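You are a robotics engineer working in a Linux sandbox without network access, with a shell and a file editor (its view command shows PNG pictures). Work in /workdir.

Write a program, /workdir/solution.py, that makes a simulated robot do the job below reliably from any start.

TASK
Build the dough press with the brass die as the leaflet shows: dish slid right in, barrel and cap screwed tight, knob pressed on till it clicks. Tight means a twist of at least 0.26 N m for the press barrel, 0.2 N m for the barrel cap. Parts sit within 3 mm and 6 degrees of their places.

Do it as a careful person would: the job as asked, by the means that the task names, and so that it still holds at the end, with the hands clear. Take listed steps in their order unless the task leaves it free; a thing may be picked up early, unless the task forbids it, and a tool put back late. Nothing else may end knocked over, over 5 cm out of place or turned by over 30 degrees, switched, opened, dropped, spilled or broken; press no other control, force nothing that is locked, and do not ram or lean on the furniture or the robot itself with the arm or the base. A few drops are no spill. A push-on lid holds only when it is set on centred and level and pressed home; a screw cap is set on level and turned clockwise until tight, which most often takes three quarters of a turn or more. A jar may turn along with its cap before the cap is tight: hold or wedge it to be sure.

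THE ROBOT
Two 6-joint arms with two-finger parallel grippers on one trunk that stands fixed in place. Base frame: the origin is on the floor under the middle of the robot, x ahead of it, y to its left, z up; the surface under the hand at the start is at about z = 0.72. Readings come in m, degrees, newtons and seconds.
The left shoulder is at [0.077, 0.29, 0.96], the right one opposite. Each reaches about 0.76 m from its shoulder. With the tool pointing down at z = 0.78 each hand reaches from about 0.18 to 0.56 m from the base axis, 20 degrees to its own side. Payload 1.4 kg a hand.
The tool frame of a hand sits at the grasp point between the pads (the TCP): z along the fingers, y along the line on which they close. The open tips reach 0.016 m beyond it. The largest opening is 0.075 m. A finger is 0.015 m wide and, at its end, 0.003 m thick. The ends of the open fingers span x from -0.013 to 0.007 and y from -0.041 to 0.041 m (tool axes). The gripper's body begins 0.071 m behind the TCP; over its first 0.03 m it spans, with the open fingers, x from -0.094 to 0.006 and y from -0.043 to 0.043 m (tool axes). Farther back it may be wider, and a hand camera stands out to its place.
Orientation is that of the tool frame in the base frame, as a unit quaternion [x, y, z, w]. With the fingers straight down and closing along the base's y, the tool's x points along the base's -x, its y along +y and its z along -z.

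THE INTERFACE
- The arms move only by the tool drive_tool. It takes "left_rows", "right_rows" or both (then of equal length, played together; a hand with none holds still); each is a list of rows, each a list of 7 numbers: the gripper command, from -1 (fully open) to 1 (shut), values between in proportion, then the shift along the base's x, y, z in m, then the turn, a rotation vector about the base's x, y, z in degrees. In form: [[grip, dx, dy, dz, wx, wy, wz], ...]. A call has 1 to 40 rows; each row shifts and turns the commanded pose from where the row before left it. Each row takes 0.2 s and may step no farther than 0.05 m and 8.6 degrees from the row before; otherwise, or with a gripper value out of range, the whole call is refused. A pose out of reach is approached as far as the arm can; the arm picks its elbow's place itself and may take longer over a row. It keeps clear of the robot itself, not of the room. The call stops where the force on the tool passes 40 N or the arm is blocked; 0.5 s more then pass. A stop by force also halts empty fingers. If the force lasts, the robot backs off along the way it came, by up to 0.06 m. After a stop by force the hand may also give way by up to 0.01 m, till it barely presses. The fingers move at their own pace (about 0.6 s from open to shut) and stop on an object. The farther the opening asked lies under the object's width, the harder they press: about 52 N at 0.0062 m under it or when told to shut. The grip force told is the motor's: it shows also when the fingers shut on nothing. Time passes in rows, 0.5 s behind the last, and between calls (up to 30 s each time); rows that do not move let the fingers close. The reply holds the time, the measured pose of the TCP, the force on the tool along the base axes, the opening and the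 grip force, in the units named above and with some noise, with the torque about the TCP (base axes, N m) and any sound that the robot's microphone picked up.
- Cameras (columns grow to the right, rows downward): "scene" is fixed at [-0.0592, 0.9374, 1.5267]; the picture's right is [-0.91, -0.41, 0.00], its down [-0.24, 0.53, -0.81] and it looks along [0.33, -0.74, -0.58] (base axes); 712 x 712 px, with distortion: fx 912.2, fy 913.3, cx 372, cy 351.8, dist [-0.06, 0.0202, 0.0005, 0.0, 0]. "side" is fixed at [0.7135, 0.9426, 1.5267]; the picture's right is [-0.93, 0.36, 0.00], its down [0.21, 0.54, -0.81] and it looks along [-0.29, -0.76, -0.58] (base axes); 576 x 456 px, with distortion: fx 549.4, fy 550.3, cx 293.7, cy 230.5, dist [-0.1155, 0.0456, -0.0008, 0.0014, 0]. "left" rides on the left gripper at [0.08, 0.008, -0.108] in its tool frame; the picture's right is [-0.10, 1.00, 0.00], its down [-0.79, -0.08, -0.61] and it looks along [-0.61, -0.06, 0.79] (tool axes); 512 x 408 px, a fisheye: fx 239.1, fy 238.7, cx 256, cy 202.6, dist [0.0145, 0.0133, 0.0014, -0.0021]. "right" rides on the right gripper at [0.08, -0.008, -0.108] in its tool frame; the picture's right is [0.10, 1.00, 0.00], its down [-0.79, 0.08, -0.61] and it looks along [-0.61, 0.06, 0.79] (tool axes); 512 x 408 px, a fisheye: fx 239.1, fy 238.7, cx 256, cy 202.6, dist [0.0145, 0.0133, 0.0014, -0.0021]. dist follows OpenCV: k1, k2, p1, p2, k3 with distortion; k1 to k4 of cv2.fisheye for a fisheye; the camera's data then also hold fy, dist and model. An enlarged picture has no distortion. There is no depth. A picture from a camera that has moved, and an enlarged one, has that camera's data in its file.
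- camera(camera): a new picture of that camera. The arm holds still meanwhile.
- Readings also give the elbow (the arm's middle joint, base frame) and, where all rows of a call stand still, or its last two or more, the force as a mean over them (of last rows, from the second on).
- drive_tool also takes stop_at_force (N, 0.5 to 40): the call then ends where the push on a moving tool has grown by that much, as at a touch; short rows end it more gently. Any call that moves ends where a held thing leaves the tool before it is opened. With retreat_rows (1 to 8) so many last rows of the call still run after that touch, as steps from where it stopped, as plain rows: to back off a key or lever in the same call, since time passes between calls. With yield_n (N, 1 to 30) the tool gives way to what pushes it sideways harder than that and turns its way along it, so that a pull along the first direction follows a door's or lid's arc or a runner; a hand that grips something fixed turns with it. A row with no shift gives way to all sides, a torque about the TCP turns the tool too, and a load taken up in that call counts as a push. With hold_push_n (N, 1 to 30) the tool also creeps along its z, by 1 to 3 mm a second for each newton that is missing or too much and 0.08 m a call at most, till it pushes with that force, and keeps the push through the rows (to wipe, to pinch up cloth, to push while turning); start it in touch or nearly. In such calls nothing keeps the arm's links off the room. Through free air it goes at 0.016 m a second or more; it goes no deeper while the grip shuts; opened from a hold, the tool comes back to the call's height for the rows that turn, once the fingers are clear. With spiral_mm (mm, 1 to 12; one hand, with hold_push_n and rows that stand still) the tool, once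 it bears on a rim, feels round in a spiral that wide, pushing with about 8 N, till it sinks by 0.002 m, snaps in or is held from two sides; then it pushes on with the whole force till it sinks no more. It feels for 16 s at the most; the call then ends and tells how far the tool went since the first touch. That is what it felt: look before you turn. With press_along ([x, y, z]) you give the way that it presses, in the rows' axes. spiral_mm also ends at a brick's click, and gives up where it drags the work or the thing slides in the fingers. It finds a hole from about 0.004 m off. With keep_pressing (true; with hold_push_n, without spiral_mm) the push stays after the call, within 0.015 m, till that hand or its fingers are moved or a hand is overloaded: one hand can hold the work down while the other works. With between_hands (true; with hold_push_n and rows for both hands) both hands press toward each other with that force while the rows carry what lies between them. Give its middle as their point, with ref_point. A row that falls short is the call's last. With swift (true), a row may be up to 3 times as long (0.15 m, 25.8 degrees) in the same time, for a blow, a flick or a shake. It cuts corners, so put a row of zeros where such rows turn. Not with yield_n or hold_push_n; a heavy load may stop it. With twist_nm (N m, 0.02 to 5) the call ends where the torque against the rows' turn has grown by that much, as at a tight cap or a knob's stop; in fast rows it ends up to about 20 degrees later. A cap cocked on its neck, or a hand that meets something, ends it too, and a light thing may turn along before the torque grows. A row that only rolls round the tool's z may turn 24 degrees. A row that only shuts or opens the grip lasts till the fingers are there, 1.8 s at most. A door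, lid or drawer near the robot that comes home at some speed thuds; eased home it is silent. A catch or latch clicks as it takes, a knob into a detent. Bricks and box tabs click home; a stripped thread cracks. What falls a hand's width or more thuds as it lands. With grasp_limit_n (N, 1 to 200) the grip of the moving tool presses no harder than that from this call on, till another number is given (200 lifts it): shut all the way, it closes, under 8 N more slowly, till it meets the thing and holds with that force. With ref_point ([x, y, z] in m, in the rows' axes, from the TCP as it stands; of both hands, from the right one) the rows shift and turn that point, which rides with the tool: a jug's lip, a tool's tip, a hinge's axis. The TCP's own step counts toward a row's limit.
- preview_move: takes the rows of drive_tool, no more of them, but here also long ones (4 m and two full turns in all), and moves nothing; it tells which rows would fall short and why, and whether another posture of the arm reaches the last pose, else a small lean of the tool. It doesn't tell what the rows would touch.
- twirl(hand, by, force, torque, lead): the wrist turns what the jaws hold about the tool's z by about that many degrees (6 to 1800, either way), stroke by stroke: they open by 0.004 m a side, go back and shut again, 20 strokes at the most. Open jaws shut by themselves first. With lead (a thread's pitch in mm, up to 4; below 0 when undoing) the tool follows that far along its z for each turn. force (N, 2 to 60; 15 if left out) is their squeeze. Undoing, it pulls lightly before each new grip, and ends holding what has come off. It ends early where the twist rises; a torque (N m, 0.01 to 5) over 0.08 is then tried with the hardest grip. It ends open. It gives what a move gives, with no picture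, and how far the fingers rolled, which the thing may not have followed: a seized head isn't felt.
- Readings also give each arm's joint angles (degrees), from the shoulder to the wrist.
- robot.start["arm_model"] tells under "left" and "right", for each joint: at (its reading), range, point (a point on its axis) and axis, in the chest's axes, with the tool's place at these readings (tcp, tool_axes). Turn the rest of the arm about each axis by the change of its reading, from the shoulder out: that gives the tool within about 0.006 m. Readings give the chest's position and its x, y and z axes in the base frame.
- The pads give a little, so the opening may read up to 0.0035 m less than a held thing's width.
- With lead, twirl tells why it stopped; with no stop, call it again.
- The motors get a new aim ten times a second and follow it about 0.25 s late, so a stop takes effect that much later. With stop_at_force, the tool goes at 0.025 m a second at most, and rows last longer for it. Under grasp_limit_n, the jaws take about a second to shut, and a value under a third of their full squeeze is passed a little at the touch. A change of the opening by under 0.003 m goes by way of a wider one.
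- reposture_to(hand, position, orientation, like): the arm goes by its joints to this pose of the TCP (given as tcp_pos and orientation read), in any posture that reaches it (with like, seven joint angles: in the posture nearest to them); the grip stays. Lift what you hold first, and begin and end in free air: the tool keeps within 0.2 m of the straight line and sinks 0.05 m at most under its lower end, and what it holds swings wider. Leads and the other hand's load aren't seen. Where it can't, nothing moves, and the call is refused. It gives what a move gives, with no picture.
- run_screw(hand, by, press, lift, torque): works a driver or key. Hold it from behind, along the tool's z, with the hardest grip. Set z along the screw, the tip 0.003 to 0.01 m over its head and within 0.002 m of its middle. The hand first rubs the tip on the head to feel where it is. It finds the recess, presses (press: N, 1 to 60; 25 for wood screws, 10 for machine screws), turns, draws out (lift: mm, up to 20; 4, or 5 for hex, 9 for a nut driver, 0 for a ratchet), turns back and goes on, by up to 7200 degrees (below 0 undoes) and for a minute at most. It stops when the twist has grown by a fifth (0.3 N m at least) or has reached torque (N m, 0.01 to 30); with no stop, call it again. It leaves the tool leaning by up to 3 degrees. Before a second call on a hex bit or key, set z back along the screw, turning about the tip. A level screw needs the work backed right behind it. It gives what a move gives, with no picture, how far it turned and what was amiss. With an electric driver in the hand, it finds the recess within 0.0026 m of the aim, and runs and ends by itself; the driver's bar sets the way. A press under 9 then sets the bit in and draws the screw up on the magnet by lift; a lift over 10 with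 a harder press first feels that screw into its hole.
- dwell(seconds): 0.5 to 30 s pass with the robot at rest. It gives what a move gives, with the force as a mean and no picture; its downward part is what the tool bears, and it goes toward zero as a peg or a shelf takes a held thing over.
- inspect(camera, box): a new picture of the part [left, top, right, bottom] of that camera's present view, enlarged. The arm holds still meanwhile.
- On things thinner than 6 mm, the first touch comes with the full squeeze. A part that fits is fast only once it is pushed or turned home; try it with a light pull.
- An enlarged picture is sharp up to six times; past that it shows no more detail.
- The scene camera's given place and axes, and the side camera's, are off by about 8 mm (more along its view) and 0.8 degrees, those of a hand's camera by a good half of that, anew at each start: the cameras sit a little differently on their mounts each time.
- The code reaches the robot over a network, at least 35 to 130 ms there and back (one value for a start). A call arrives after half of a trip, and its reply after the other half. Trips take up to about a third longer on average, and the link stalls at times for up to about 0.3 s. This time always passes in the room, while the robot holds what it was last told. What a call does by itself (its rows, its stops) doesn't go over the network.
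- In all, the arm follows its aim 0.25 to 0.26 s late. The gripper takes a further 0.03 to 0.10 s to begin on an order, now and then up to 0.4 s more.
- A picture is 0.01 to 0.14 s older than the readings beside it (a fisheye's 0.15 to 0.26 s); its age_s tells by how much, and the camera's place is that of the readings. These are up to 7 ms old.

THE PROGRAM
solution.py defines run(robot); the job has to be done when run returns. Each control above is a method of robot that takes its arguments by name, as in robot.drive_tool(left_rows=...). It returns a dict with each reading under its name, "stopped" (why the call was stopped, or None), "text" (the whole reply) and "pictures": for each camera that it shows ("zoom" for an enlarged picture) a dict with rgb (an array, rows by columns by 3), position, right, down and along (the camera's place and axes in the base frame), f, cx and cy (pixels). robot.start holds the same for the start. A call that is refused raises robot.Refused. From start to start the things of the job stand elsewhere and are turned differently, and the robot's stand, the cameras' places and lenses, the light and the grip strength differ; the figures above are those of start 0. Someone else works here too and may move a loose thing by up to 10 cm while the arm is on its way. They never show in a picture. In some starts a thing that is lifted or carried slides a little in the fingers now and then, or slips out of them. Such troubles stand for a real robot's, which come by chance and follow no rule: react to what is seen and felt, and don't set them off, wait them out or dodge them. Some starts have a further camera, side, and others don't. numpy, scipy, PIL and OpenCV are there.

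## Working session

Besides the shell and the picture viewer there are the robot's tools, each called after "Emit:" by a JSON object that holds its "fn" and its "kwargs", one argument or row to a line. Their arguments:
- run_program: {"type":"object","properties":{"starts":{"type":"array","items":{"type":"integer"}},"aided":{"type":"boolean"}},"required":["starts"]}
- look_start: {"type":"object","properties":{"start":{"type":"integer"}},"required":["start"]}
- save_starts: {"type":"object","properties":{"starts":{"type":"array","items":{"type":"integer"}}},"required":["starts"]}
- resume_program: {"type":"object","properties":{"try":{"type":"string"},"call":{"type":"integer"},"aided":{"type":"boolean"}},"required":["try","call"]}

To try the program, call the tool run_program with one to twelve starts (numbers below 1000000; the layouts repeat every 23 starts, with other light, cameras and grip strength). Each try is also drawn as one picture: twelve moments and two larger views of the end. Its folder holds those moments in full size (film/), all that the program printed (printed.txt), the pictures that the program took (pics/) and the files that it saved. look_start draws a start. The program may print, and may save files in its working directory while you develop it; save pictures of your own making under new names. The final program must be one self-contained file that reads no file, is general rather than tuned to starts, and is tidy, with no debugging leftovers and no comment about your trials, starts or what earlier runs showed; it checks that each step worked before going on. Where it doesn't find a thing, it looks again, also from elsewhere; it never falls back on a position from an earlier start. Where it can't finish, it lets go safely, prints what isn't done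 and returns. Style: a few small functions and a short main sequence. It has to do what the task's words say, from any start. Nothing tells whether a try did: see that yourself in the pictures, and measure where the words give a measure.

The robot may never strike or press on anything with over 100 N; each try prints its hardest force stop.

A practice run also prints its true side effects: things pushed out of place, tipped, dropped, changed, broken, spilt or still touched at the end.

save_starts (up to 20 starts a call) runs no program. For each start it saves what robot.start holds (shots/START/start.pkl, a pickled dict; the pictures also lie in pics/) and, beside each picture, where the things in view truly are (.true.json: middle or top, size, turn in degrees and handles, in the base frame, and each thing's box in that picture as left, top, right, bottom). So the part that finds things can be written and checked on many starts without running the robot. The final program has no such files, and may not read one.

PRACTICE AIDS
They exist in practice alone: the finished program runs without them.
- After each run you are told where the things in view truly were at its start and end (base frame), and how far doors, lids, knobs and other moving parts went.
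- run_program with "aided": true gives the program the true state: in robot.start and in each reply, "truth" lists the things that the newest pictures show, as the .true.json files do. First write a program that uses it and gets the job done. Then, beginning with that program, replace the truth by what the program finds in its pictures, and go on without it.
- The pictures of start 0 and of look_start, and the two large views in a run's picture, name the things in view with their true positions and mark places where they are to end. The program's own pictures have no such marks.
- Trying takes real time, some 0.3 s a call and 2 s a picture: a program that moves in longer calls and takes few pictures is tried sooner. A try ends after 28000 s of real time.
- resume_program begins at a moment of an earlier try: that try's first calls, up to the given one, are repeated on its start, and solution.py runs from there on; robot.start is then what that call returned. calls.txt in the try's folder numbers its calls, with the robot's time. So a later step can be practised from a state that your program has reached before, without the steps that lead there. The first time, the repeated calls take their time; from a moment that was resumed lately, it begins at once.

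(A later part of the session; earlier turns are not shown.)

Emit:
{"fn": "run_program", "kwargs": {
  "starts": [224,17,63,86,109,231,1,24,217,4,215,214],
  "aided": true
}}

```text
start 224: the program ran to its end; ended at 179 s after 131 calls; force stops 0; side effects: none; picture: runs/033_start224/film.png
truly, at the start (base frame, m): press stand middle [0.376, -0.011, 0.762], turned 103.0 degrees; catch dish middle [0.339, -0.331, 0.729], turned -162.0 degrees; stick die middle [0.281, 0.127, 0.726], turned -177.0 degrees; press gasket middle [0.323, 0.219, 0.734], turned -92.0 degrees; press plunger middle [0.38, -0.179, 0.787], turned 80.0 degrees; press barrel middle [0.387, 0.119, 0.774], turned -84.0 degrees; barrel cap middle [0.299, -0.2, 0.728], turned -166.0 degrees; palm knob middle [0.414, 0.248, 0.732], turned -9.0 degrees; gasket rest middle [0.323, 0.219, 0.726], turned -92.0 degrees; noodle die middle [0.29, 0.295, 0.726], turned -90.0 degrees; leaflet middle [0.597, -0.051, 0.853], turned -87.0 degrees; egg middle [0.657, -0.153, 1.076], turned 17.0 degrees; side plate middle [0.665, -0.15, 1.06], turned 90.0 degrees; trivet middle [0.68, 0.22, 1.059], turned 90.0 degrees; blue tray left inner wall middle [0.37, -0.438, 0.721], turned to 0.0 degrees (shut 90.0, open 0.0); blue tray left wall top middle [0.37, -0.465, 0.721], turned to 0.0 degrees (shut 90.0, open 0.0)
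truly, at the end (base frame, m): press stand middle [0.376, -0.011, 0.762], turned 102.0 degrees; catch dish middle [0.39, -0.009, 0.741], turned -78.0 degrees; stick die middle [0.281, 0.127, 0.726], turned -177.0 degrees; press gasket middle [0.323, 0.219, 0.734], turned -92.0 degrees; press plunger middle [0.38, -0.179, 0.787], turned 80.0 degrees; press barrel middle [0.387, 0.119, 0.774], turned -84.0 degrees; barrel cap middle [0.299, -0.2, 0.728], turned -166.0 degrees; palm knob middle [0.414, 0.248, 0.732], turned -9.0 degrees; leaflet middle [0.597, -0.051, 0.853], turned -87.0 degrees; noodle die middle [0.29, 0.295, 0.726], turned -90.0 degrees; gasket rest middle [0.323, 0.219, 0.726], turned -92.0 degrees; blue tray left inner wall middle [0.37, -0.438, 0.721], turned to 0.0 degrees (shut 90.0, open 0.0); side plate middle [0.665, -0.15, 1.06], turned 90.0 degrees; egg middle [0.657, -0.153, 1.076], turned 17.0 degrees; blue tray left wall top middle [0.37, -0.465, 0.721], turned to 0.0 degrees (shut 90.0, open 0.0); blue tray left outer wall middle [0.37, -0.493, 0.721], turned to 0.0 degrees (shut 90.0, open 0.0)
truly, parts that move: blue tray left inner wall turns from 90 (shut) to 0 (open) degrees: 0 at the start, 0 to 0 on the way, 0 at the end; blue tray left wall top turns from 90 (shut) to 0 (open) degrees: 0 at the start, 0 to 0 on the way, 0 at the end; blue tray left front ear turns from 90 (shut) to 0 (open) degrees: 0 at the start, 0 to 0 on the way, 0 at the end; blue tray left outer wall turns from 90 (shut) to 0 (open) degrees: 0 at the start, 0 to 0 on the way, 0 at the end; blue tray left back ear turns from 90 (shut) to 0 (open) degrees: 0 at the start, 0 to 0 on the way, 0 at the end; blue tray front wall turns from 90 (shut) to 0 (open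) degrees: 0 at the start, 0 to 0 on the way, 0 at the end

start 17: the program ran to its end; ended at 189 s after 136 calls; force stops 0; side effects: none; picture: runs/033_start17/film.png
truly, at the start (base frame, m): press stand middle [0.376, -0.011, 0.762], turned 103.0 degrees; catch dish middle [0.339, -0.331, 0.729], turned -162.0 degrees; stick die middle [0.281, 0.127, 0.726], turned -177.0 degrees; press gasket middle [0.323, 0.219, 0.734], turned -92.0 degrees; press plunger middle [0.38, -0.179, 0.787], turned 80.0 degrees; press barrel middle [0.387, 0.119, 0.774], turned -84.0 degrees; barrel cap middle [0.299, -0.2, 0.728], turned -166.0 degrees; palm knob middle [0.414, 0.248, 0.732], turned -9.0 degrees; gasket rest middle [0.323, 0.219, 0.726], turned -92.0 degrees; egg middle [0.657, -0.153, 1.076], turned 17.0 degrees; noodle die middle [0.29, 0.295, 0.726], turned -90.0 degrees; side plate middle [0.665, -0.15, 1.06], turned 90.0 degrees; blue tray left inner wall middle [0.37, -0.438, 0.721], turned to 0.0 degrees (shut 90.0, open 0.0); blue tray left wall top middle [0.37, -0.465, 0.721], turned to 0.0 degrees (shut 90.0, open 0.0); leaflet middle [0.597, -0.051, 0.853], turned -87.0 degrees; blue tray left front ear middle [0.281, -0.491, 0.721], turned to 0.0 degrees (shut 90.0, open 0.0)
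truly, at the end (base frame, m): press stand middle [0.376, -0.012, 0.762], turned 102.0 degrees; catch dish middle [0.39, -0.01, 0.741], turned -78.0 degrees; stick die middle [0.281, 0.127, 0.726], turned -177.0 degrees; press gasket middle [0.323, 0.219, 0.734], turned -92.0 degrees; press plunger middle [0.38, -0.179, 0.787], turned 80.0 degrees; press barrel middle [0.387, 0.119, 0.774], turned -84.0 degrees; barrel cap middle [0.299, -0.2, 0.728], turned -166.0 degrees; palm knob middle [0.414, 0.248, 0.732], turned -9.0 degrees; leaflet middle [0.597, -0.051, 0.853], turned -87.0 degrees; noodle die middle [0.29, 0.295, 0.726], turned -90.0 degrees; gasket rest middle [0.323, 0.219, 0.726], turned -92.0 degrees; blue tray left inner wall middle [0.37, -0.438, 0.721], turned to 0.0 degrees (shut 90.0, open 0.0); side plate middle [0.665, -0.15, 1.06], turned 90.0 degrees; blue tray left wall top middle [0.37, -0.465, 0.721], turned to 0.0 degrees (shut 90.0, open 0.0); egg middle [0.657, -0.153, 1.076], turned 17.0 degrees; blue tray left outer wall middle [0.37, -0.493, 0.721], turned to 0.0 degrees (shut 90.0, open 0.0)
truly, parts that move: blue tray left inner wall turns from 90 (shut) to 0 (open) degrees: 0 at the start, 0 to 0 on the way, 0 at the end; blue tray left wall top turns from 90 (shut) to 0 (open) degrees: 0 at the start, 0 to 0 on the way, 0 at the end; blue tray left front ear turns from 90 (shut) to 0 (open) degrees: 0 at the start, 0 to 0 on the way, 0 at the end; blue tray left outer wall turns from 90 (shut) to 0 (open) degrees: 0 at the start, 0 to 0 on the way, 0 at the end; blue tray left back ear turns from 90 (shut) to 0 (open) degrees: 0 at the start, 0 to 0 on the way, 0 at the end; blue tray front wall turns from 90 (shut) to 0 (open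) degrees: 0 at the start, 0 to 0 on the way, 0 at the end

start 63: the program ran to its end; ended at 210 s after 152 calls; force stops 0; side effects: none; picture: runs/033_start63/film.png
truly, at the start (base frame, m): press stand middle [0.376, -0.011, 0.762], turned 103.0 degrees; catch dish middle [0.339, -0.331, 0.729], turned -162.0 degrees; stick die middle [0.281, 0.127, 0.726], turned -177.0 degrees; press gasket middle [0.323, 0.219, 0.734], turned -92.0 degrees; press plunger middle [0.38, -0.179, 0.787], turned 80.0 degrees; press barrel middle [0.387, 0.119, 0.774], turned -84.0 degrees; barrel cap middle [0.299, -0.2, 0.728], turned -166.0 degrees; palm knob middle [0.414, 0.248, 0.732], turned -9.0 degrees; gasket rest middle [0.323, 0.219, 0.726], turned -92.0 degrees; blue tray left inner wall middle [0.37, -0.438, 0.721], turned to 0.0 degrees (shut 90.0, open 0.0); leaflet middle [0.597, -0.051, 0.853], turned -87.0 degrees; noodle die middle [0.29, 0.295, 0.726], turned -90.0 degrees; egg middle [0.657, -0.153, 1.076], turned 17.0 degrees; side plate middle [0.665, -0.15, 1.06], turned 90.0 degrees; blue tray left wall top middle [0.37, -0.465, 0.721], turned to 0.0 degrees (shut 90.0, open 0.0); blue tray left outer wall middle [0.37, -0.493, 0.721], turned to 0.0 degrees (shut 90.0, open 0.0)
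truly, at the end (base frame, m): press stand middle [0.376, -0.011, 0.762], turned 102.0 degrees; catch dish middle [0.389, -0.009, 0.741], turned -78.0 degrees; stick die middle [0.281, 0.127, 0.726], turned -177.0 degrees; press gasket middle [0.323, 0.219, 0.734], turned -92.0 degrees; press plunger middle [0.38, -0.179, 0.787], turned 80.0 degrees; press barrel middle [0.387, 0.119, 0.774], turned -84.0 degrees; barrel cap middle [0.299, -0.2, 0.728], turned -166.0 degrees; palm knob middle [0.414, 0.248, 0.732], turned -9.0 degrees; leaflet middle [0.597, -0.051, 0.853], turned -87.0 degrees; noodle die middle [0.29, 0.295, 0.726], turned -90.0 degrees; gasket rest middle [0.323, 0.219, 0.726], turned -92.0 degrees; blue tray left inner wall middle [0.37, -0.438, 0.721], turned to 0.0 degrees (shut 90.0, open 0.0); side plate middle [0.665, -0.15, 1.06], turned 90.0 degrees; egg middle [0.657, -0.153, 1.076], turned 17.0 degrees; blue tray left wall top middle [0.37, -0.465, 0.721], turned to 0.0 degrees (shut 90.0, open 0.0); blue tray left outer wall middle [0.37, -0.493, 0.721], turned to 0.0 degrees (shut 90.0, open 0.0)
truly, parts that move: blue tray left inner wall turns from 90 (shut) to 0 (open) degrees: 0 at the start, 0 to 0 on the way, 0 at the end; blue tray left wall top turns from 90 (shut) to 0 (open) degrees: 0 at the start, 0 to 0 on the way, 0 at the end; blue tray left outer wall turns from 90 (shut) to 0 (open) degrees: 0 at the start, 0 to 0 on the way, 0 at the end; blue tray left front ear turns from 90 (shut) to 0 (open) degrees: 0 at the start, 0 to 0 on the way, 0 at the end; blue tray left back ear turns from 90 (shut) to 0 (open) degrees: 0 at the start, 0 to 0 on the way, 0 at the end; blue tray front wall turns from 90 (shut) to 0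 (open) degrees: 0 at the start, 0 to 0 on the way, 0 at the end

start 86: the program ran to its end; ended at 205 s after 147 calls; force stops 0; side effects: none; picture: runs/033_start86/film.png
truly, at the start (base frame, m): press stand middle [0.376, -0.011, 0.762], turned 103.0 degrees; catch dish middle [0.339, -0.331, 0.729], turned -162.0 degrees; stick die middle [0.281, 0.127, 0.726], turned -177.0 degrees; press gasket middle [0.323, 0.219, 0.734], turned -92.0 degrees; press plunger middle [0.38, -0.179, 0.787], turned 80.0 degrees; press barrel middle [0.387, 0.119, 0.774], turned -84.0 degrees; barrel cap middle [0.299, -0.2, 0.728], turned -166.0 degrees; palm knob middle [0.414, 0.248, 0.732], turned -9.0 degrees; gasket rest middle [0.323, 0.219, 0.726], turned -92.0 degrees; noodle die middle [0.29, 0.295, 0.726], turned -90.0 degrees; leaflet middle [0.597, -0.051, 0.853], turned -87.0 degrees; egg middle [0.657, -0.153, 1.076], turned 17.0 degrees; side plate middle [0.665, -0.15, 1.06], turned 90.0 degrees; blue tray left inner wall middle [0.37, -0.438, 0.721], turned to 0.0 degrees (shut 90.0, open 0.0); blue tray left wall top middle [0.37, -0.465, 0.721], turned to 0.0 degrees (shut 90.0, open 0.0); blue tray left front ear middle [0.281, -0.491, 0.721], turned to 0.0 degrees (shut 90.0, open 0.0)
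truly, at the end (base frame, m): press stand middle [0.375, -0.013, 0.762], turned 101.0 degrees; catch dish middle [0.39, -0.01, 0.741], turned -80.0 degrees; stick die middle [0.281, 0.127, 0.726], turned -177.0 degrees; press gasket middle [0.323, 0.219, 0.734], turned -92.0 degrees; press plunger middle [0.38, -0.179, 0.787], turned 80.0 degrees; press barrel middle [0.387, 0.119, 0.774], turned -84.0 degrees; barrel cap middle [0.299, -0.2, 0.728], turned -166.0 degrees; palm knob middle [0.414, 0.248, 0.732], turned -9.0 degrees; leaflet middle [0.597, -0.051, 0.853], turned -87.0 degrees; noodle die middle [0.29, 0.295, 0.726], turned -90.0 degrees; gasket rest middle [0.323, 0.219, 0.726], turned -92.0 degrees; blue tray left inner wall middle [0.37, -0.438, 0.721], turned to 0.0 degrees (shut 90.0, open 0.0); blue tray left wall top middle [0.37, -0.465, 0.721], turned to 0.0 degrees (shut 90.0, open 0.0); side plate middle [0.665, -0.15, 1.06], turned 90.0 degrees; egg middle [0.657, -0.153, 1.076], turned 17.0 degrees; blue tray left outer wall middle [0.37, -0.493, 0.721], turned to 0.0 degrees (shut 90.0, open 0.0)
truly, parts that move: blue tray left inner wall turns from 90 (shut) to 0 (open) degrees: 0 at the start, 0 to 0 on the way, 0 at the end; blue tray left wall top turns from 90 (shut) to 0 (open) degrees: 0 at the start, 0 to 0 on the way, 0 at the end; blue tray left front ear turns from 90 (shut) to 0 (open) degrees: 0 at the start, 0 to 0 on the way, 0 at the end; blue tray left outer wall turns from 90 (shut) to 0 (open) degrees: 0 at the start, 0 to 0 on the way, 0 at the end; blue tray left back ear turns from 90 (shut) to 0 (open) degrees: 0 at the start, 0 to 0 on the way, 0 at the end; blue tray front wall turns from 90 (shut) to 0 (open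) degrees: 0 at the start, 0 to 0 on the way, 0 at the end

start 109: the program ran to its end; ended at 228 s after 157 calls; force stops 0; side effects: none; picture: runs/033_start109/film.png
truly, at the start (base frame, m): press stand middle [0.376, -0.011, 0.762], turned 103.0 degrees; catch dish middle [0.339, -0.331, 0.729], turned -162.0 degrees; stick die middle [0.281, 0.127, 0.726], turned -177.0 degrees; press gasket middle [0.323, 0.219, 0.734], turned -92.0 degrees; press plunger middle [0.38, -0.179, 0.787], turned 80.0 degrees; press barrel middle [0.387, 0.119, 0.774], turned -84.0 degrees; barrel cap middle [0.299, -0.2, 0.728], turned -166.0 degrees; palm knob middle [0.414, 0.248, 0.732], turned -9.0 degrees; gasket rest middle [0.323, 0.219, 0.726], turned -92.0 degrees; noodle die middle [0.29, 0.295, 0.726], turned -90.0 degrees; leaflet middle [0.597, -0.051, 0.853], turned -87.0 degrees; egg middle [0.657, -0.153, 1.076], turned 17.0 degrees; side plate middle [0.665, -0.15, 1.06], turned 90.0 degrees; blue tray left inner wall middle [0.37, -0.438, 0.721], turned to 0.0 degrees (shut 90.0, open 0.0); blue tray left wall top middle [0.37, -0.465, 0.721], turned to 0.0 degrees (shut 90.0, open 0.0); blue tray left front ear middle [0.281, -0.491, 0.721], turned to 0.0 degrees (shut 90.0, open 0.0)
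truly, at the end (base frame, m): press stand middle [0.376, -0.011, 0.762], turned 102.0 degrees; catch dish middle [0.39, -0.009, 0.741], turned -78.0 degrees; stick die middle [0.281, 0.127, 0.726], turned -177.0 degrees; press gasket middle [0.323, 0.219, 0.734], turned -92.0 degrees; press plunger middle [0.38, -0.179, 0.787], turned 80.0 degrees; press barrel middle [0.387, 0.119, 0.774], turned -84.0 degrees; barrel cap middle [0.299, -0.2, 0.728], turned -166.0 degrees; palm knob middle [0.414, 0.248, 0.732], turned -9.0 degrees; leaflet middle [0.597, -0.051, 0.853], turned -87.0 degrees; noodle die middle [0.29, 0.295, 0.726], turned -90.0 degrees; gasket rest middle [0.323, 0.219, 0.726], turned -92.0 degrees; blue tray left inner wall middle [0.37, -0.438, 0.721], turned to 0.0 degrees (shut 90.0, open 0.0); side plate middle [0.665, -0.15, 1.06], turned 90.0 degrees; blue tray left wall top middle [0.37, -0.465, 0.721], turned to 0.0 degrees (shut 90.0, open 0.0); egg middle [0.657, -0.153, 1.076], turned 17.0 degrees; blue tray left outer wall middle [0.37, -0.493, 0.721], turned to 0.0 degrees (shut 90.0, open 0.0)
truly, parts that move: blue tray left inner wall turns from 90 (shut) to 0 (open) degrees: 0 at the start, 0 to 0 on the way, 0 at the end; blue tray left wall top turns from 90 (shut) to 0 (open) degrees: 0 at the start, 0 to 0 on the way, 0 at the end; blue tray left front ear turns from 90 (shut) to 0 (open) degrees: 0 at the start, 0 to 0 on the way, 0 at the end; blue tray left outer wall turns from 90 (shut) to 0 (open) degrees: 0 at the start, 0 to 0 on the way, 0 at the end; blue tray left back ear turns from 90 (shut) to 0 (open) degrees: 0 at the start, 0 to 0 on the way, 0 at the end; blue tray front wall turns from 90 (shut) to 0 (open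) degrees: 0 at the start, 0 to 0 on the way, 0 at the end

start 231: the program ran to its end; ended at 461 s after 265 calls; force stops 0; side effects: none; picture: runs/033_start231/film.png
truly, at the start (base frame, m): press stand middle [0.489, 0.026, 0.762], turned 85.0 degrees; catch dish middle [0.495, -0.3, 0.729], turned -77.0 degrees; stick die middle [0.432, 0.138, 0.726], turned -20.0 degrees; press gasket middle [0.508, 0.229, 0.734], turned -96.0 degrees; press plunger middle [0.42, -0.09, 0.787], turned -95.0 degrees; press barrel middle [0.527, 0.142, 0.774], turned -97.0 degrees; barrel cap middle [0.445, -0.176, 0.728], turned -77.0 degrees; palm knob middle [0.687, 0.228, 0.732], turned 150.0 degrees; noodle die middle [0.44, 0.295, 0.726], turned -90.0 degrees; blue tray left inner wall middle [0.52, -0.438, 0.721], turned to 0.0 degrees (shut 90.0, open 0.0); blue tray left front ear middle [0.431, -0.491, 0.721], turned to 0.0 degrees (shut 90.0, open 0.0); blue tray left wall top middle [0.52, -0.465, 0.721], turned to 0.0 degrees (shut 90.0, open 0.0); blue tray left outer wall middle [0.52, -0.493, 0.721], turned to 0.0 degrees (shut 90.0, open 0.0); gasket rest middle [0.508, 0.229, 0.726], turned -96.0 degrees; leaflet middle [0.755, -0.087, 0.853], turned -78.0 degrees
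truly, at the end (base frame, m): press stand middle [0.492, 0.044, 0.762], turned 95.0 degrees; catch dish middle [0.535, -0.021, 0.741], turned 97.0 degrees; stick die middle [0.432, 0.138, 0.726], turned -20.0 degrees; press gasket middle [0.508, 0.229, 0.734], turned -96.0 degrees; press plunger middle [0.416, -0.095, 0.787], turned -97.0 degrees; press barrel middle [0.527, 0.142, 0.774], turned -97.0 degrees; barrel cap middle [0.445, -0.176, 0.728], turned -77.0 degrees; palm knob middle [0.687, 0.228, 0.732], turned 150.0 degrees; noodle die middle [0.44, 0.295, 0.726], turned -90.0 degrees; gasket rest middle [0.508, 0.229, 0.726], turned -96.0 degrees; leaflet middle [0.755, -0.087, 0.853], turned -78.0 degrees; egg middle [0.807, -0.153, 1.076], turned 17.0 degrees; side plate middle [0.815, -0.15, 1.06], turned 90.0 degrees; blue tray left inner wall middle [0.52, -0.438, 0.721], turned to 0.0 degrees (shut 90.0, open 0.0)
truly, parts that move: blue tray left inner wall turns from 90 (shut) to 0 (open) degrees: 0 at the start, 0 to 0 on the way, 0 at the end; blue tray left front ear turns from 90 (shut) to 0 (open) degrees: 0 at the start, 0 to 0 on the way, 0 at the end; blue tray left wall top turns from 90 (shut) to 0 (open) degrees: 0 at the start, 0 to 0 on the way, 0 at the end; blue tray left outer wall turns from 90 (shut) to 0 (open) degrees: 0 at the start, 0 to 0 on the way, 0 at the end; blue tray front wall turns from 90 (shut) to 0 (open) degrees: 0 at the start, 0 to 0 on the way, 0 at the end; blue tray left back ear turns from 90 (shut) to 0 (open) degrees: 0 at the start, 0 to 0 on the way, 0 at the end; blue tray back wall turns from 90 (shut) to 0 (open) degrees: 0 at the start, 0 to 0 on the way, 0 at the end
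Stopped no hand can get at the dish

start 1: the program ran to its end; ended at 230 s after 167 calls; force stops 0; side effects: none; picture: runs/033_start1/film.png
truly, at the start (base frame, m): press stand middle [0.489, 0.026, 0.762], turned 85.0 degrees; catch dish middle [0.495, -0.3, 0.729], turned -77.0 degrees; stick die middle [0.432, 0.138, 0.726], turned -20.0 degrees; press gasket middle [0.508, 0.229, 0.734], turned -96.0 degrees; press plunger middle [0.42, -0.09, 0.787], turned -95.0 degrees; press barrel middle [0.527, 0.142, 0.774], turned -97.0 degrees; barrel cap middle [0.445, -0.176, 0.728], turned -77.0 degrees; palm knob middle [0.687, 0.228, 0.732], turned 150.0 degrees; noodle die middle [0.44, 0.295, 0.726], turned -90.0 degrees; blue tray left inner wall middle [0.52, -0.438, 0.721], turned to 0.0 degrees (shut 90.0, open 0.0); blue tray left front ear middle [0.431, -0.491, 0.721], turned to 0.0 degrees (shut 90.0, open 0.0); blue tray left wall top middle [0.52, -0.465, 0.721], turned to 0.0 degrees (shut 90.0, open 0.0); gasket rest middle [0.508, 0.229, 0.726], turned -96.0 degrees; blue tray left outer wall middle [0.52, -0.493, 0.721], turned to 0.0 degrees (shut 90.0, open 0.0); leaflet middle [0.755, -0.087, 0.853], turned -78.0 degrees
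truly, at the end (base frame, m): press stand middle [0.487, 0.023, 0.762], turned 82.0 degrees; catch dish middle [0.501, 0.021, 0.741], turned 81.0 degrees; stick die middle [0.432, 0.138, 0.726], turned -20.0 degrees; press gasket middle [0.508, 0.229, 0.734], turned -96.0 degrees; press plunger middle [0.42, -0.09, 0.787], turned -95.0 degrees; press barrel middle [0.527, 0.142, 0.774], turned -97.0 degrees; barrel cap middle [0.445, -0.176, 0.728], turned -77.0 degrees; palm knob middle [0.687, 0.228, 0.732], turned 150.0 degrees; leaflet middle [0.755, -0.087, 0.853], turned -78.0 degrees; gasket rest middle [0.508, 0.229, 0.726], turned -96.0 degrees; noodle die middle [0.44, 0.295, 0.726], turned -90.0 degrees; blue tray left inner wall middle [0.52, -0.438, 0.721], turned to 0.0 degrees (shut 90.0, open 0.0); side plate middle [0.815, -0.15, 1.06], turned 90.0 degrees; blue tray left wall top middle [0.52, -0.465, 0.721], turned to 0.0 degrees (shut 90.0, open 0.0); egg middle [0.807, -0.153, 1.076], turned 17.0 degrees
truly, parts that move: blue tray left inner wall turns from 90 (shut) to 0 (open) degrees: 0 at the start, 0 to 0 on the way, 0 at the end; blue tray left front ear turns from 90 (shut) to 0 (open) degrees: 0 at the start, 0 to 0 on the way, 0 at the end; blue tray left wall top turns from 90 (shut) to 0 (open) degrees: 0 at the start, 0 to 0 on the way, 0 at the end; blue tray left outer wall turns from 90 (shut) to 0 (open) degrees: 0 at the start, 0 to 0 on the way, 0 at the end; blue tray front wall turns from 90 (shut) to 0 (open) degrees: 0 at the start, 0 to 0 on the way, 0 at the end; blue tray left back ear turns from 90 (shut) to 0 (open) degrees: 0 at the start, 0 to 0 on the way, 0 at the end

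start 24: the program ran to its end; ended at 198 s after 137 calls; force stops 0; side effects: none; picture: runs/033_start24/film.png
truly, at the start (base frame, m): press stand middle [0.489, 0.026, 0.762], turned 85.0 degrees; catch dish middle [0.495, -0.3, 0.729], turned -77.0 degrees; stick die middle [0.432, 0.138, 0.726], turned -20.0 degrees; press gasket middle [0.508, 0.229, 0.734], turned -96.0 degrees; press plunger middle [0.42, -0.09, 0.787], turned -95.0 degrees; press barrel middle [0.527, 0.142, 0.774], turned -97.0 degrees; barrel cap middle [0.445, -0.176, 0.728], turned -77.0 degrees; palm knob middle [0.687, 0.228, 0.732], turned 150.0 degrees; noodle die middle [0.44, 0.295, 0.726], turned -90.0 degrees; gasket rest middle [0.508, 0.229, 0.726], turned -96.0 degrees
truly, at the end (base frame, m): press stand middle [0.489, 0.026, 0.762], turned 85.0 degrees; catch dish middle [0.503, 0.024, 0.741], turned 84.0 degrees; stick die middle [0.432, 0.138, 0.726], turned -20.0 degrees; press gasket middle [0.508, 0.229, 0.734], turned -96.0 degrees; press plunger middle [0.42, -0.09, 0.787], turned -95.0 degrees; press barrel middle [0.527, 0.142, 0.774], turned -97.0 degrees; barrel cap middle [0.445, -0.176, 0.728], turned -77.0 degrees; palm knob middle [0.687, 0.228, 0.732], turned 150.0 degrees; leaflet middle [0.755, -0.087, 0.853], turned -78.0 degrees; gasket rest middle [0.508, 0.229, 0.726], turned -96.0 degrees; noodle die middle [0.44, 0.295, 0.726], turned -90.0 degrees; blue tray left inner wall middle [0.52, -0.438, 0.721], turned to 0.0 degrees (shut 90.0, open 0.0); side plate middle [0.815, -0.15, 1.06], turned 90.0 degrees; egg middle [0.807, -0.153, 1.076], turned 17.0 degrees; blue tray left wall top middle [0.52, -0.465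, 0.721], turned to 0.0 degrees (shut 90.0, open 0.0)
truly, parts that move: blue tray left front ear turns from 90 (shut) to 0 (open) degrees: 0 at the start, 0 to 0 on the way, 0 at the end; blue tray left inner wall turns from 90 (shut) to 0 (open) degrees: 0 at the start, 0 to 0 on the way, 0 at the end; blue tray left wall top turns from 90 (shut) to 0 (open) degrees: 0 at the start, 0 to 0 on the way, 0 at the end; blue tray left outer wall turns from 90 (shut) to 0 (open) degrees: 0 at the start, 0 to 0 on the way, 0 at the end; blue tray front wall turns from 90 (shut) to 0 (open) degrees: 0 at the start, 0 to 0 on the way, 0 at the end; blue tray left back ear turns from 90 (shut) to 0 (open) degrees: 0 at the start, 0 to 0 on the way, 0 at the end

start 217: the program ran to its end; ended at 165 s after 115 calls; force stops 0; side effects: none; picture: runs/033_start217/film.png
truly, at the start (base frame, m): press stand middle [0.494, 0.066, 0.762], turned -85.0 degrees; catch dish middle [0.486, -0.209, 0.729], turned 9.0 degrees; stick die middle [0.432, 0.196, 0.726], turned 22.0 degrees; press gasket middle [0.447, 0.271, 0.734], turned -81.0 degrees; press plunger middle [0.529, -0.073, 0.787], turned -117.0 degrees; press barrel middle [0.57, 0.209, 0.774], turned -96.0 degrees; barrel cap middle [0.423, -0.096, 0.728], turned -177.0 degrees; palm knob middle [0.546, 0.33, 0.732], turned 32.0 degrees; gasket rest middle [0.447, 0.271, 0.726], turned -81.0 degrees; noodle die middle [0.44, 0.345, 0.726], turned -90.0 degrees; blue tray left inner wall middle [0.52, -0.388, 0.721], turned to 0.0 degrees (shut 90.0, open 0.0); blue tray left front ear middle [0.431, -0.441, 0.721], turned to 0.0 degrees (shut 90.0, open 0.0); blue tray left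 wall top middle [0.52, -0.415, 0.721], turned to 0.0 degrees (shut 90.0, open 0.0)
truly, at the end (base frame, m): press stand middle [0.494, 0.066, 0.762], turned -85.0 degrees; catch dish middle [0.481, 0.064, 0.741], turned 95.0 degrees; stick die middle [0.432, 0.196, 0.726], turned 22.0 degrees; press gasket middle [0.447, 0.271, 0.734], turned -81.0 degrees; press plunger middle [0.529, -0.073, 0.787], turned -117.0 degrees; press barrel middle [0.57, 0.209, 0.774], turned -96.0 degrees; barrel cap middle [0.423, -0.096, 0.728], turned -177.0 degrees; palm knob middle [0.546, 0.33, 0.732], turned 32.0 degrees; gasket rest middle [0.447, 0.271, 0.726], turned -81.0 degrees; noodle die middle [0.44, 0.345, 0.726], turned -90.0 degrees; leaflet middle [0.758, -0.001, 0.853], turned -101.0 degrees; blue tray left inner wall middle [0.52, -0.388, 0.721], turned to 0.0 degrees (shut 90.0, open 0.0)
truly, parts that move: blue tray left inner wall turns from 90 (shut) to 0 (open) degrees: 0 at the start, 0 to 0 on the way, 0 at the end; blue tray left front ear turns from 90 (shut) to 0 (open) degrees: 0 at the start, 0 to 0 on the way, 0 at the end; blue tray left wall top turns from 90 (shut) to 0 (open) degrees: 0 at the start, 0 to 0 on the way, 0 at the end; blue tray front wall turns from 90 (shut) to 0 (open) degrees: 0 at the start, 0 to 0 on the way, 0 at the end; blue tray left outer wall turns from 90 (shut) to 0 (open) degrees: 0 at the start, 0 to 0 on the way, 0 at the end; blue tray left back ear turns from 90 (shut) to 0 (open) degrees: 0 at the start, 0 to 0 on the way, 0 at the end

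start 4: the program ran to its end; ended at 176 s after 128 calls; force stops 0; side effects: none; picture: runs/033_start4/film.png
truly, at the start (base frame, m): press stand middle [0.56, -0.03, 0.762], turned -90.0 degrees; catch dish middle [0.578, -0.276, 0.729], turned 124.0 degrees; stick die middle [0.475, 0.088, 0.726], turned -36.0 degrees; press gasket middle [0.564, 0.192, 0.734], turned -84.0 degrees; press plunger middle [0.465, -0.36, 0.787], turned -109.0 degrees; press barrel middle [0.633, 0.093, 0.774], turned -59.0 degrees; barrel cap middle [0.469, -0.158, 0.728], turned -71.0 degrees; palm knob middle [0.556, 0.289, 0.732], turned -92.0 degrees; noodle die middle [0.49, 0.245, 0.726], turned -90.0 degrees; gasket rest middle [0.564, 0.192, 0.726], turned -84.0 degrees
truly, at the end (base frame, m): press stand middle [0.56, -0.03, 0.762], turned -90.0 degrees; catch dish middle [0.546, -0.029, 0.741], turned 90.0 degrees; stick die middle [0.475, 0.088, 0.726], turned -36.0 degrees; press gasket middle [0.564, 0.192, 0.734], turned -84.0 degrees; press plunger middle [0.465, -0.36, 0.787], turned -109.0 degrees; press barrel middle [0.633, 0.093, 0.774], turned -59.0 degrees; barrel cap middle [0.469, -0.158, 0.728], turned -71.0 degrees; palm knob middle [0.556, 0.289, 0.732], turned -92.0 degrees; gasket rest middle [0.564, 0.192, 0.726], turned -84.0 degrees; noodle die middle [0.49, 0.245, 0.726], turned -90.0 degrees; leaflet middle [0.815, -0.078, 0.853], turned -86.0 degrees
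truly, parts that move: blue tray left front ear turns from 90 (shut) to 0 (open) degrees: 0 at the start, 0 to 0 on the way, 0 at the end; blue tray left inner wall turns from 90 (shut) to 0 (open) degrees: 0 at the start, 0 to 0 on the way, 0 at the end; blue tray left wall top turns from 90 (shut) to 0 (open) degrees: 0 at the start, 0 to 0 on the way, 0 at the end; blue tray left outer wall turns from 90 (shut) to 0 (open) degrees: 0 at the start, 0 to 0 on the way, 0 at the end; blue tray front wall turns from 90 (shut) to 0 (open) degrees: 0 at the start, 0 to 0 on the way, 0 at the end; blue tray left back ear turns from 90 (shut) to 0 (open) degrees: 0 at the start, 0 to 0 on the way, 0 at the end

start 215: the program ran to its end; ended at 222 s after 150 calls; force stops 0; side effects: none; picture: runs/033_start215/film.png
truly, at the start (base frame, m): press stand middle [0.486, 0.084, 0.762], turned -89.0 degrees; catch dish middle [0.479, -0.241, 0.729], turned -127.0 degrees; stick die middle [0.443, 0.239, 0.726], turned -174.0 degrees; press gasket middle [0.429, 0.308, 0.734], turned -100.0 degrees; press plunger middle [0.515, -0.053, 0.787], turned 18.0 degrees; press barrel middle [0.521, 0.233, 0.774], turned 54.0 degrees; barrel cap middle [0.427, -0.071, 0.728], turned -91.0 degrees; palm knob middle [0.619, 0.305, 0.732], turned 61.0 degrees; gasket rest middle [0.429, 0.308, 0.726], turned -100.0 degrees; noodle die middle [0.44, 0.395, 0.726], turned -90.0 degrees; blue tray left inner wall middle [0.52, -0.338, 0.721], turned to 0.0 degrees (shut 90.0, open 0.0); blue tray left front ear middle [0.431, -0.391, 0.721], turned to 0.0 degrees (shut 90.0, open 0.0); blue tray left wall top middle [0.52, -0.365, 0.721], turned to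 0.0 degrees (shut 90.0, open 0.0); blue tray left outer wall middle [0.52, -0.392, 0.721], turned to 0.0 degrees (shut 90.0, open 0.0)
truly, at the end (base frame, m): press stand middle [0.486, 0.084, 0.762], turned -89.0 degrees; catch dish middle [0.473, 0.083, 0.741], turned -89.0 degrees; stick die middle [0.443, 0.239, 0.726], turned -174.0 degrees; press gasket middle [0.429, 0.308, 0.734], turned -100.0 degrees; press plunger middle [0.515, -0.053, 0.787], turned 18.0 degrees; press barrel middle [0.521, 0.233, 0.774], turned 54.0 degrees; barrel cap middle [0.427, -0.071, 0.728], turned -91.0 degrees; palm knob middle [0.619, 0.305, 0.732], turned 61.0 degrees; gasket rest middle [0.429, 0.308, 0.726], turned -100.0 degrees; noodle die middle [0.44, 0.395, 0.726], turned -90.0 degrees; leaflet middle [0.744, 0.02, 0.853], turned -91.0 degrees; blue tray left inner wall middle [0.52, -0.338, 0.721], turned to 0.0 degrees (shut 90.0, open 0.0); blue tray left wall top middle [0.52, -0.365, 0.721], turned to 0.0 degrees (shut 90.0, open 0.0); blue tray left front ear middle [0.431, -0.391, 0.721], turned to 0.0 degrees (shut 90.0, open 0.0)
truly, parts that move: blue tray left inner wall turns from 90 (shut) to 0 (open) degrees: 0 at the start, 0 to 0 on the way, 0 at the end; blue tray left front ear turns from 90 (shut) to 0 (open) degrees: 0 at the start, 0 to 0 on the way, 0 at the end; blue tray left wall top turns from 90 (shut) to 0 (open) degrees: 0 at the start, 0 to 0 on the way, 0 at the end; blue tray left outer wall turns from 90 (shut) to 0 (open) degrees: 0 at the start, 0 to 0 on the way, 0 at the end; blue tray front wall turns from 90 (shut) to 0 (open) degrees: 0 at the start, 0 to 0 on the way, 0 at the end; blue tray right front ear turns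 from 90 (shut) to 0 (open) degrees: 0 at the start, 0 to 0 on the way, 0 at the end; blue tray left back ear turns from 90 (shut) to 0 (open) degrees: 0 at the start, 0 to 0 on the way, 0 at the end

start 214: the program ran to its end; ended at 199 s after 136 calls; force stops 0; side effects: none; picture: runs/033_start214/film.png
truly, at the start (base frame, m): press stand middle [0.46, -0.03, 0.762], turned -90.0 degrees; catch dish middle [0.453, -0.332, 0.729], turned -18.0 degrees; stick die middle [0.382, 0.084, 0.726], turned -154.0 degrees; press gasket middle [0.417, 0.167, 0.734], turned -94.0 degrees; press plunger middle [0.477, -0.175, 0.787], turned 45.0 degrees; press barrel middle [0.458, 0.089, 0.774], turned 102.0 degrees; barrel cap middle [0.374, -0.175, 0.728], turned 31.0 degrees; palm knob middle [0.564, 0.195, 0.732], turned 109.0 degrees; gasket rest middle [0.417, 0.167, 0.726], turned -94.0 degrees; noodle die middle [0.39, 0.245, 0.726], turned -90.0 degrees; blue tray left inner wall middle [0.47, -0.488, 0.721], turned to 0.0 degrees (shut 90.0, open 0.0); blue tray left front ear middle [0.381, -0.541, 0.721], turned to 0.0 degrees (shut 90.0, open 0.0); blue tray left wall top middle [0.47, -0.515, 0.721], turned to 0.0 degrees (shut 90.0, open 0.0); blue tray left outer wall middle [0.47, -0.543, 0.721], turned to 0.0 degrees (shut 90.0, open 0.0); blue tray left back ear middle [0.559, -0.541, 0.721], turned to 0.0 degrees (shut 90.0, open 0.0); leaflet middle [0.727, -0.093, 0.853], turned -104.0 degrees
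truly, at the end (base frame, m): press stand middle [0.46, -0.03, 0.762], turned -90.0 degrees; catch dish middle [0.447, -0.029, 0.741], turned 90.0 degrees; stick die middle [0.382, 0.084, 0.726], turned -154.0 degrees; press gasket middle [0.417, 0.167, 0.734], turned -94.0 degrees; press plunger middle [0.477, -0.175, 0.787], turned 45.0 degrees; press barrel middle [0.458, 0.089, 0.774], turned 102.0 degrees; barrel cap middle [0.374, -0.175, 0.728], turned 31.0 degrees; palm knob middle [0.564, 0.195, 0.732], turned 109.0 degrees; gasket rest middle [0.417, 0.167, 0.726], turned -94.0 degrees; noodle die middle [0.39, 0.245, 0.726], turned -90.0 degrees; leaflet middle [0.727, -0.093, 0.853], turned -104.0 degrees
truly, parts that move: blue tray left inner wall turns from 90 (shut) to 0 (open) degrees: 0 at the start, 0 to 0 on the way, 0 at the end; blue tray left front ear turns from 90 (shut) to 0 (open) degrees: 0 at the start, 0 to 0 on the way, 0 at the end; blue tray left wall top turns from 90 (shut) to 0 (open) degrees: 0 at the start, 0 to 0 on the way, 0 at the end; blue tray left outer wall turns from 90 (shut) to 0 (open) degrees: 0 at the start, 0 to 0 on the way, 0 at the end; blue tray left back ear turns from 90 (shut) to 0 (open) degrees: 0 at the start, 0 to 0 on the way, 0 at the end; blue tray front wall turns from 90 (shut) to 0 (open) degrees: 0 at the start, 0 to 0 on the way, 0 at the end
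```

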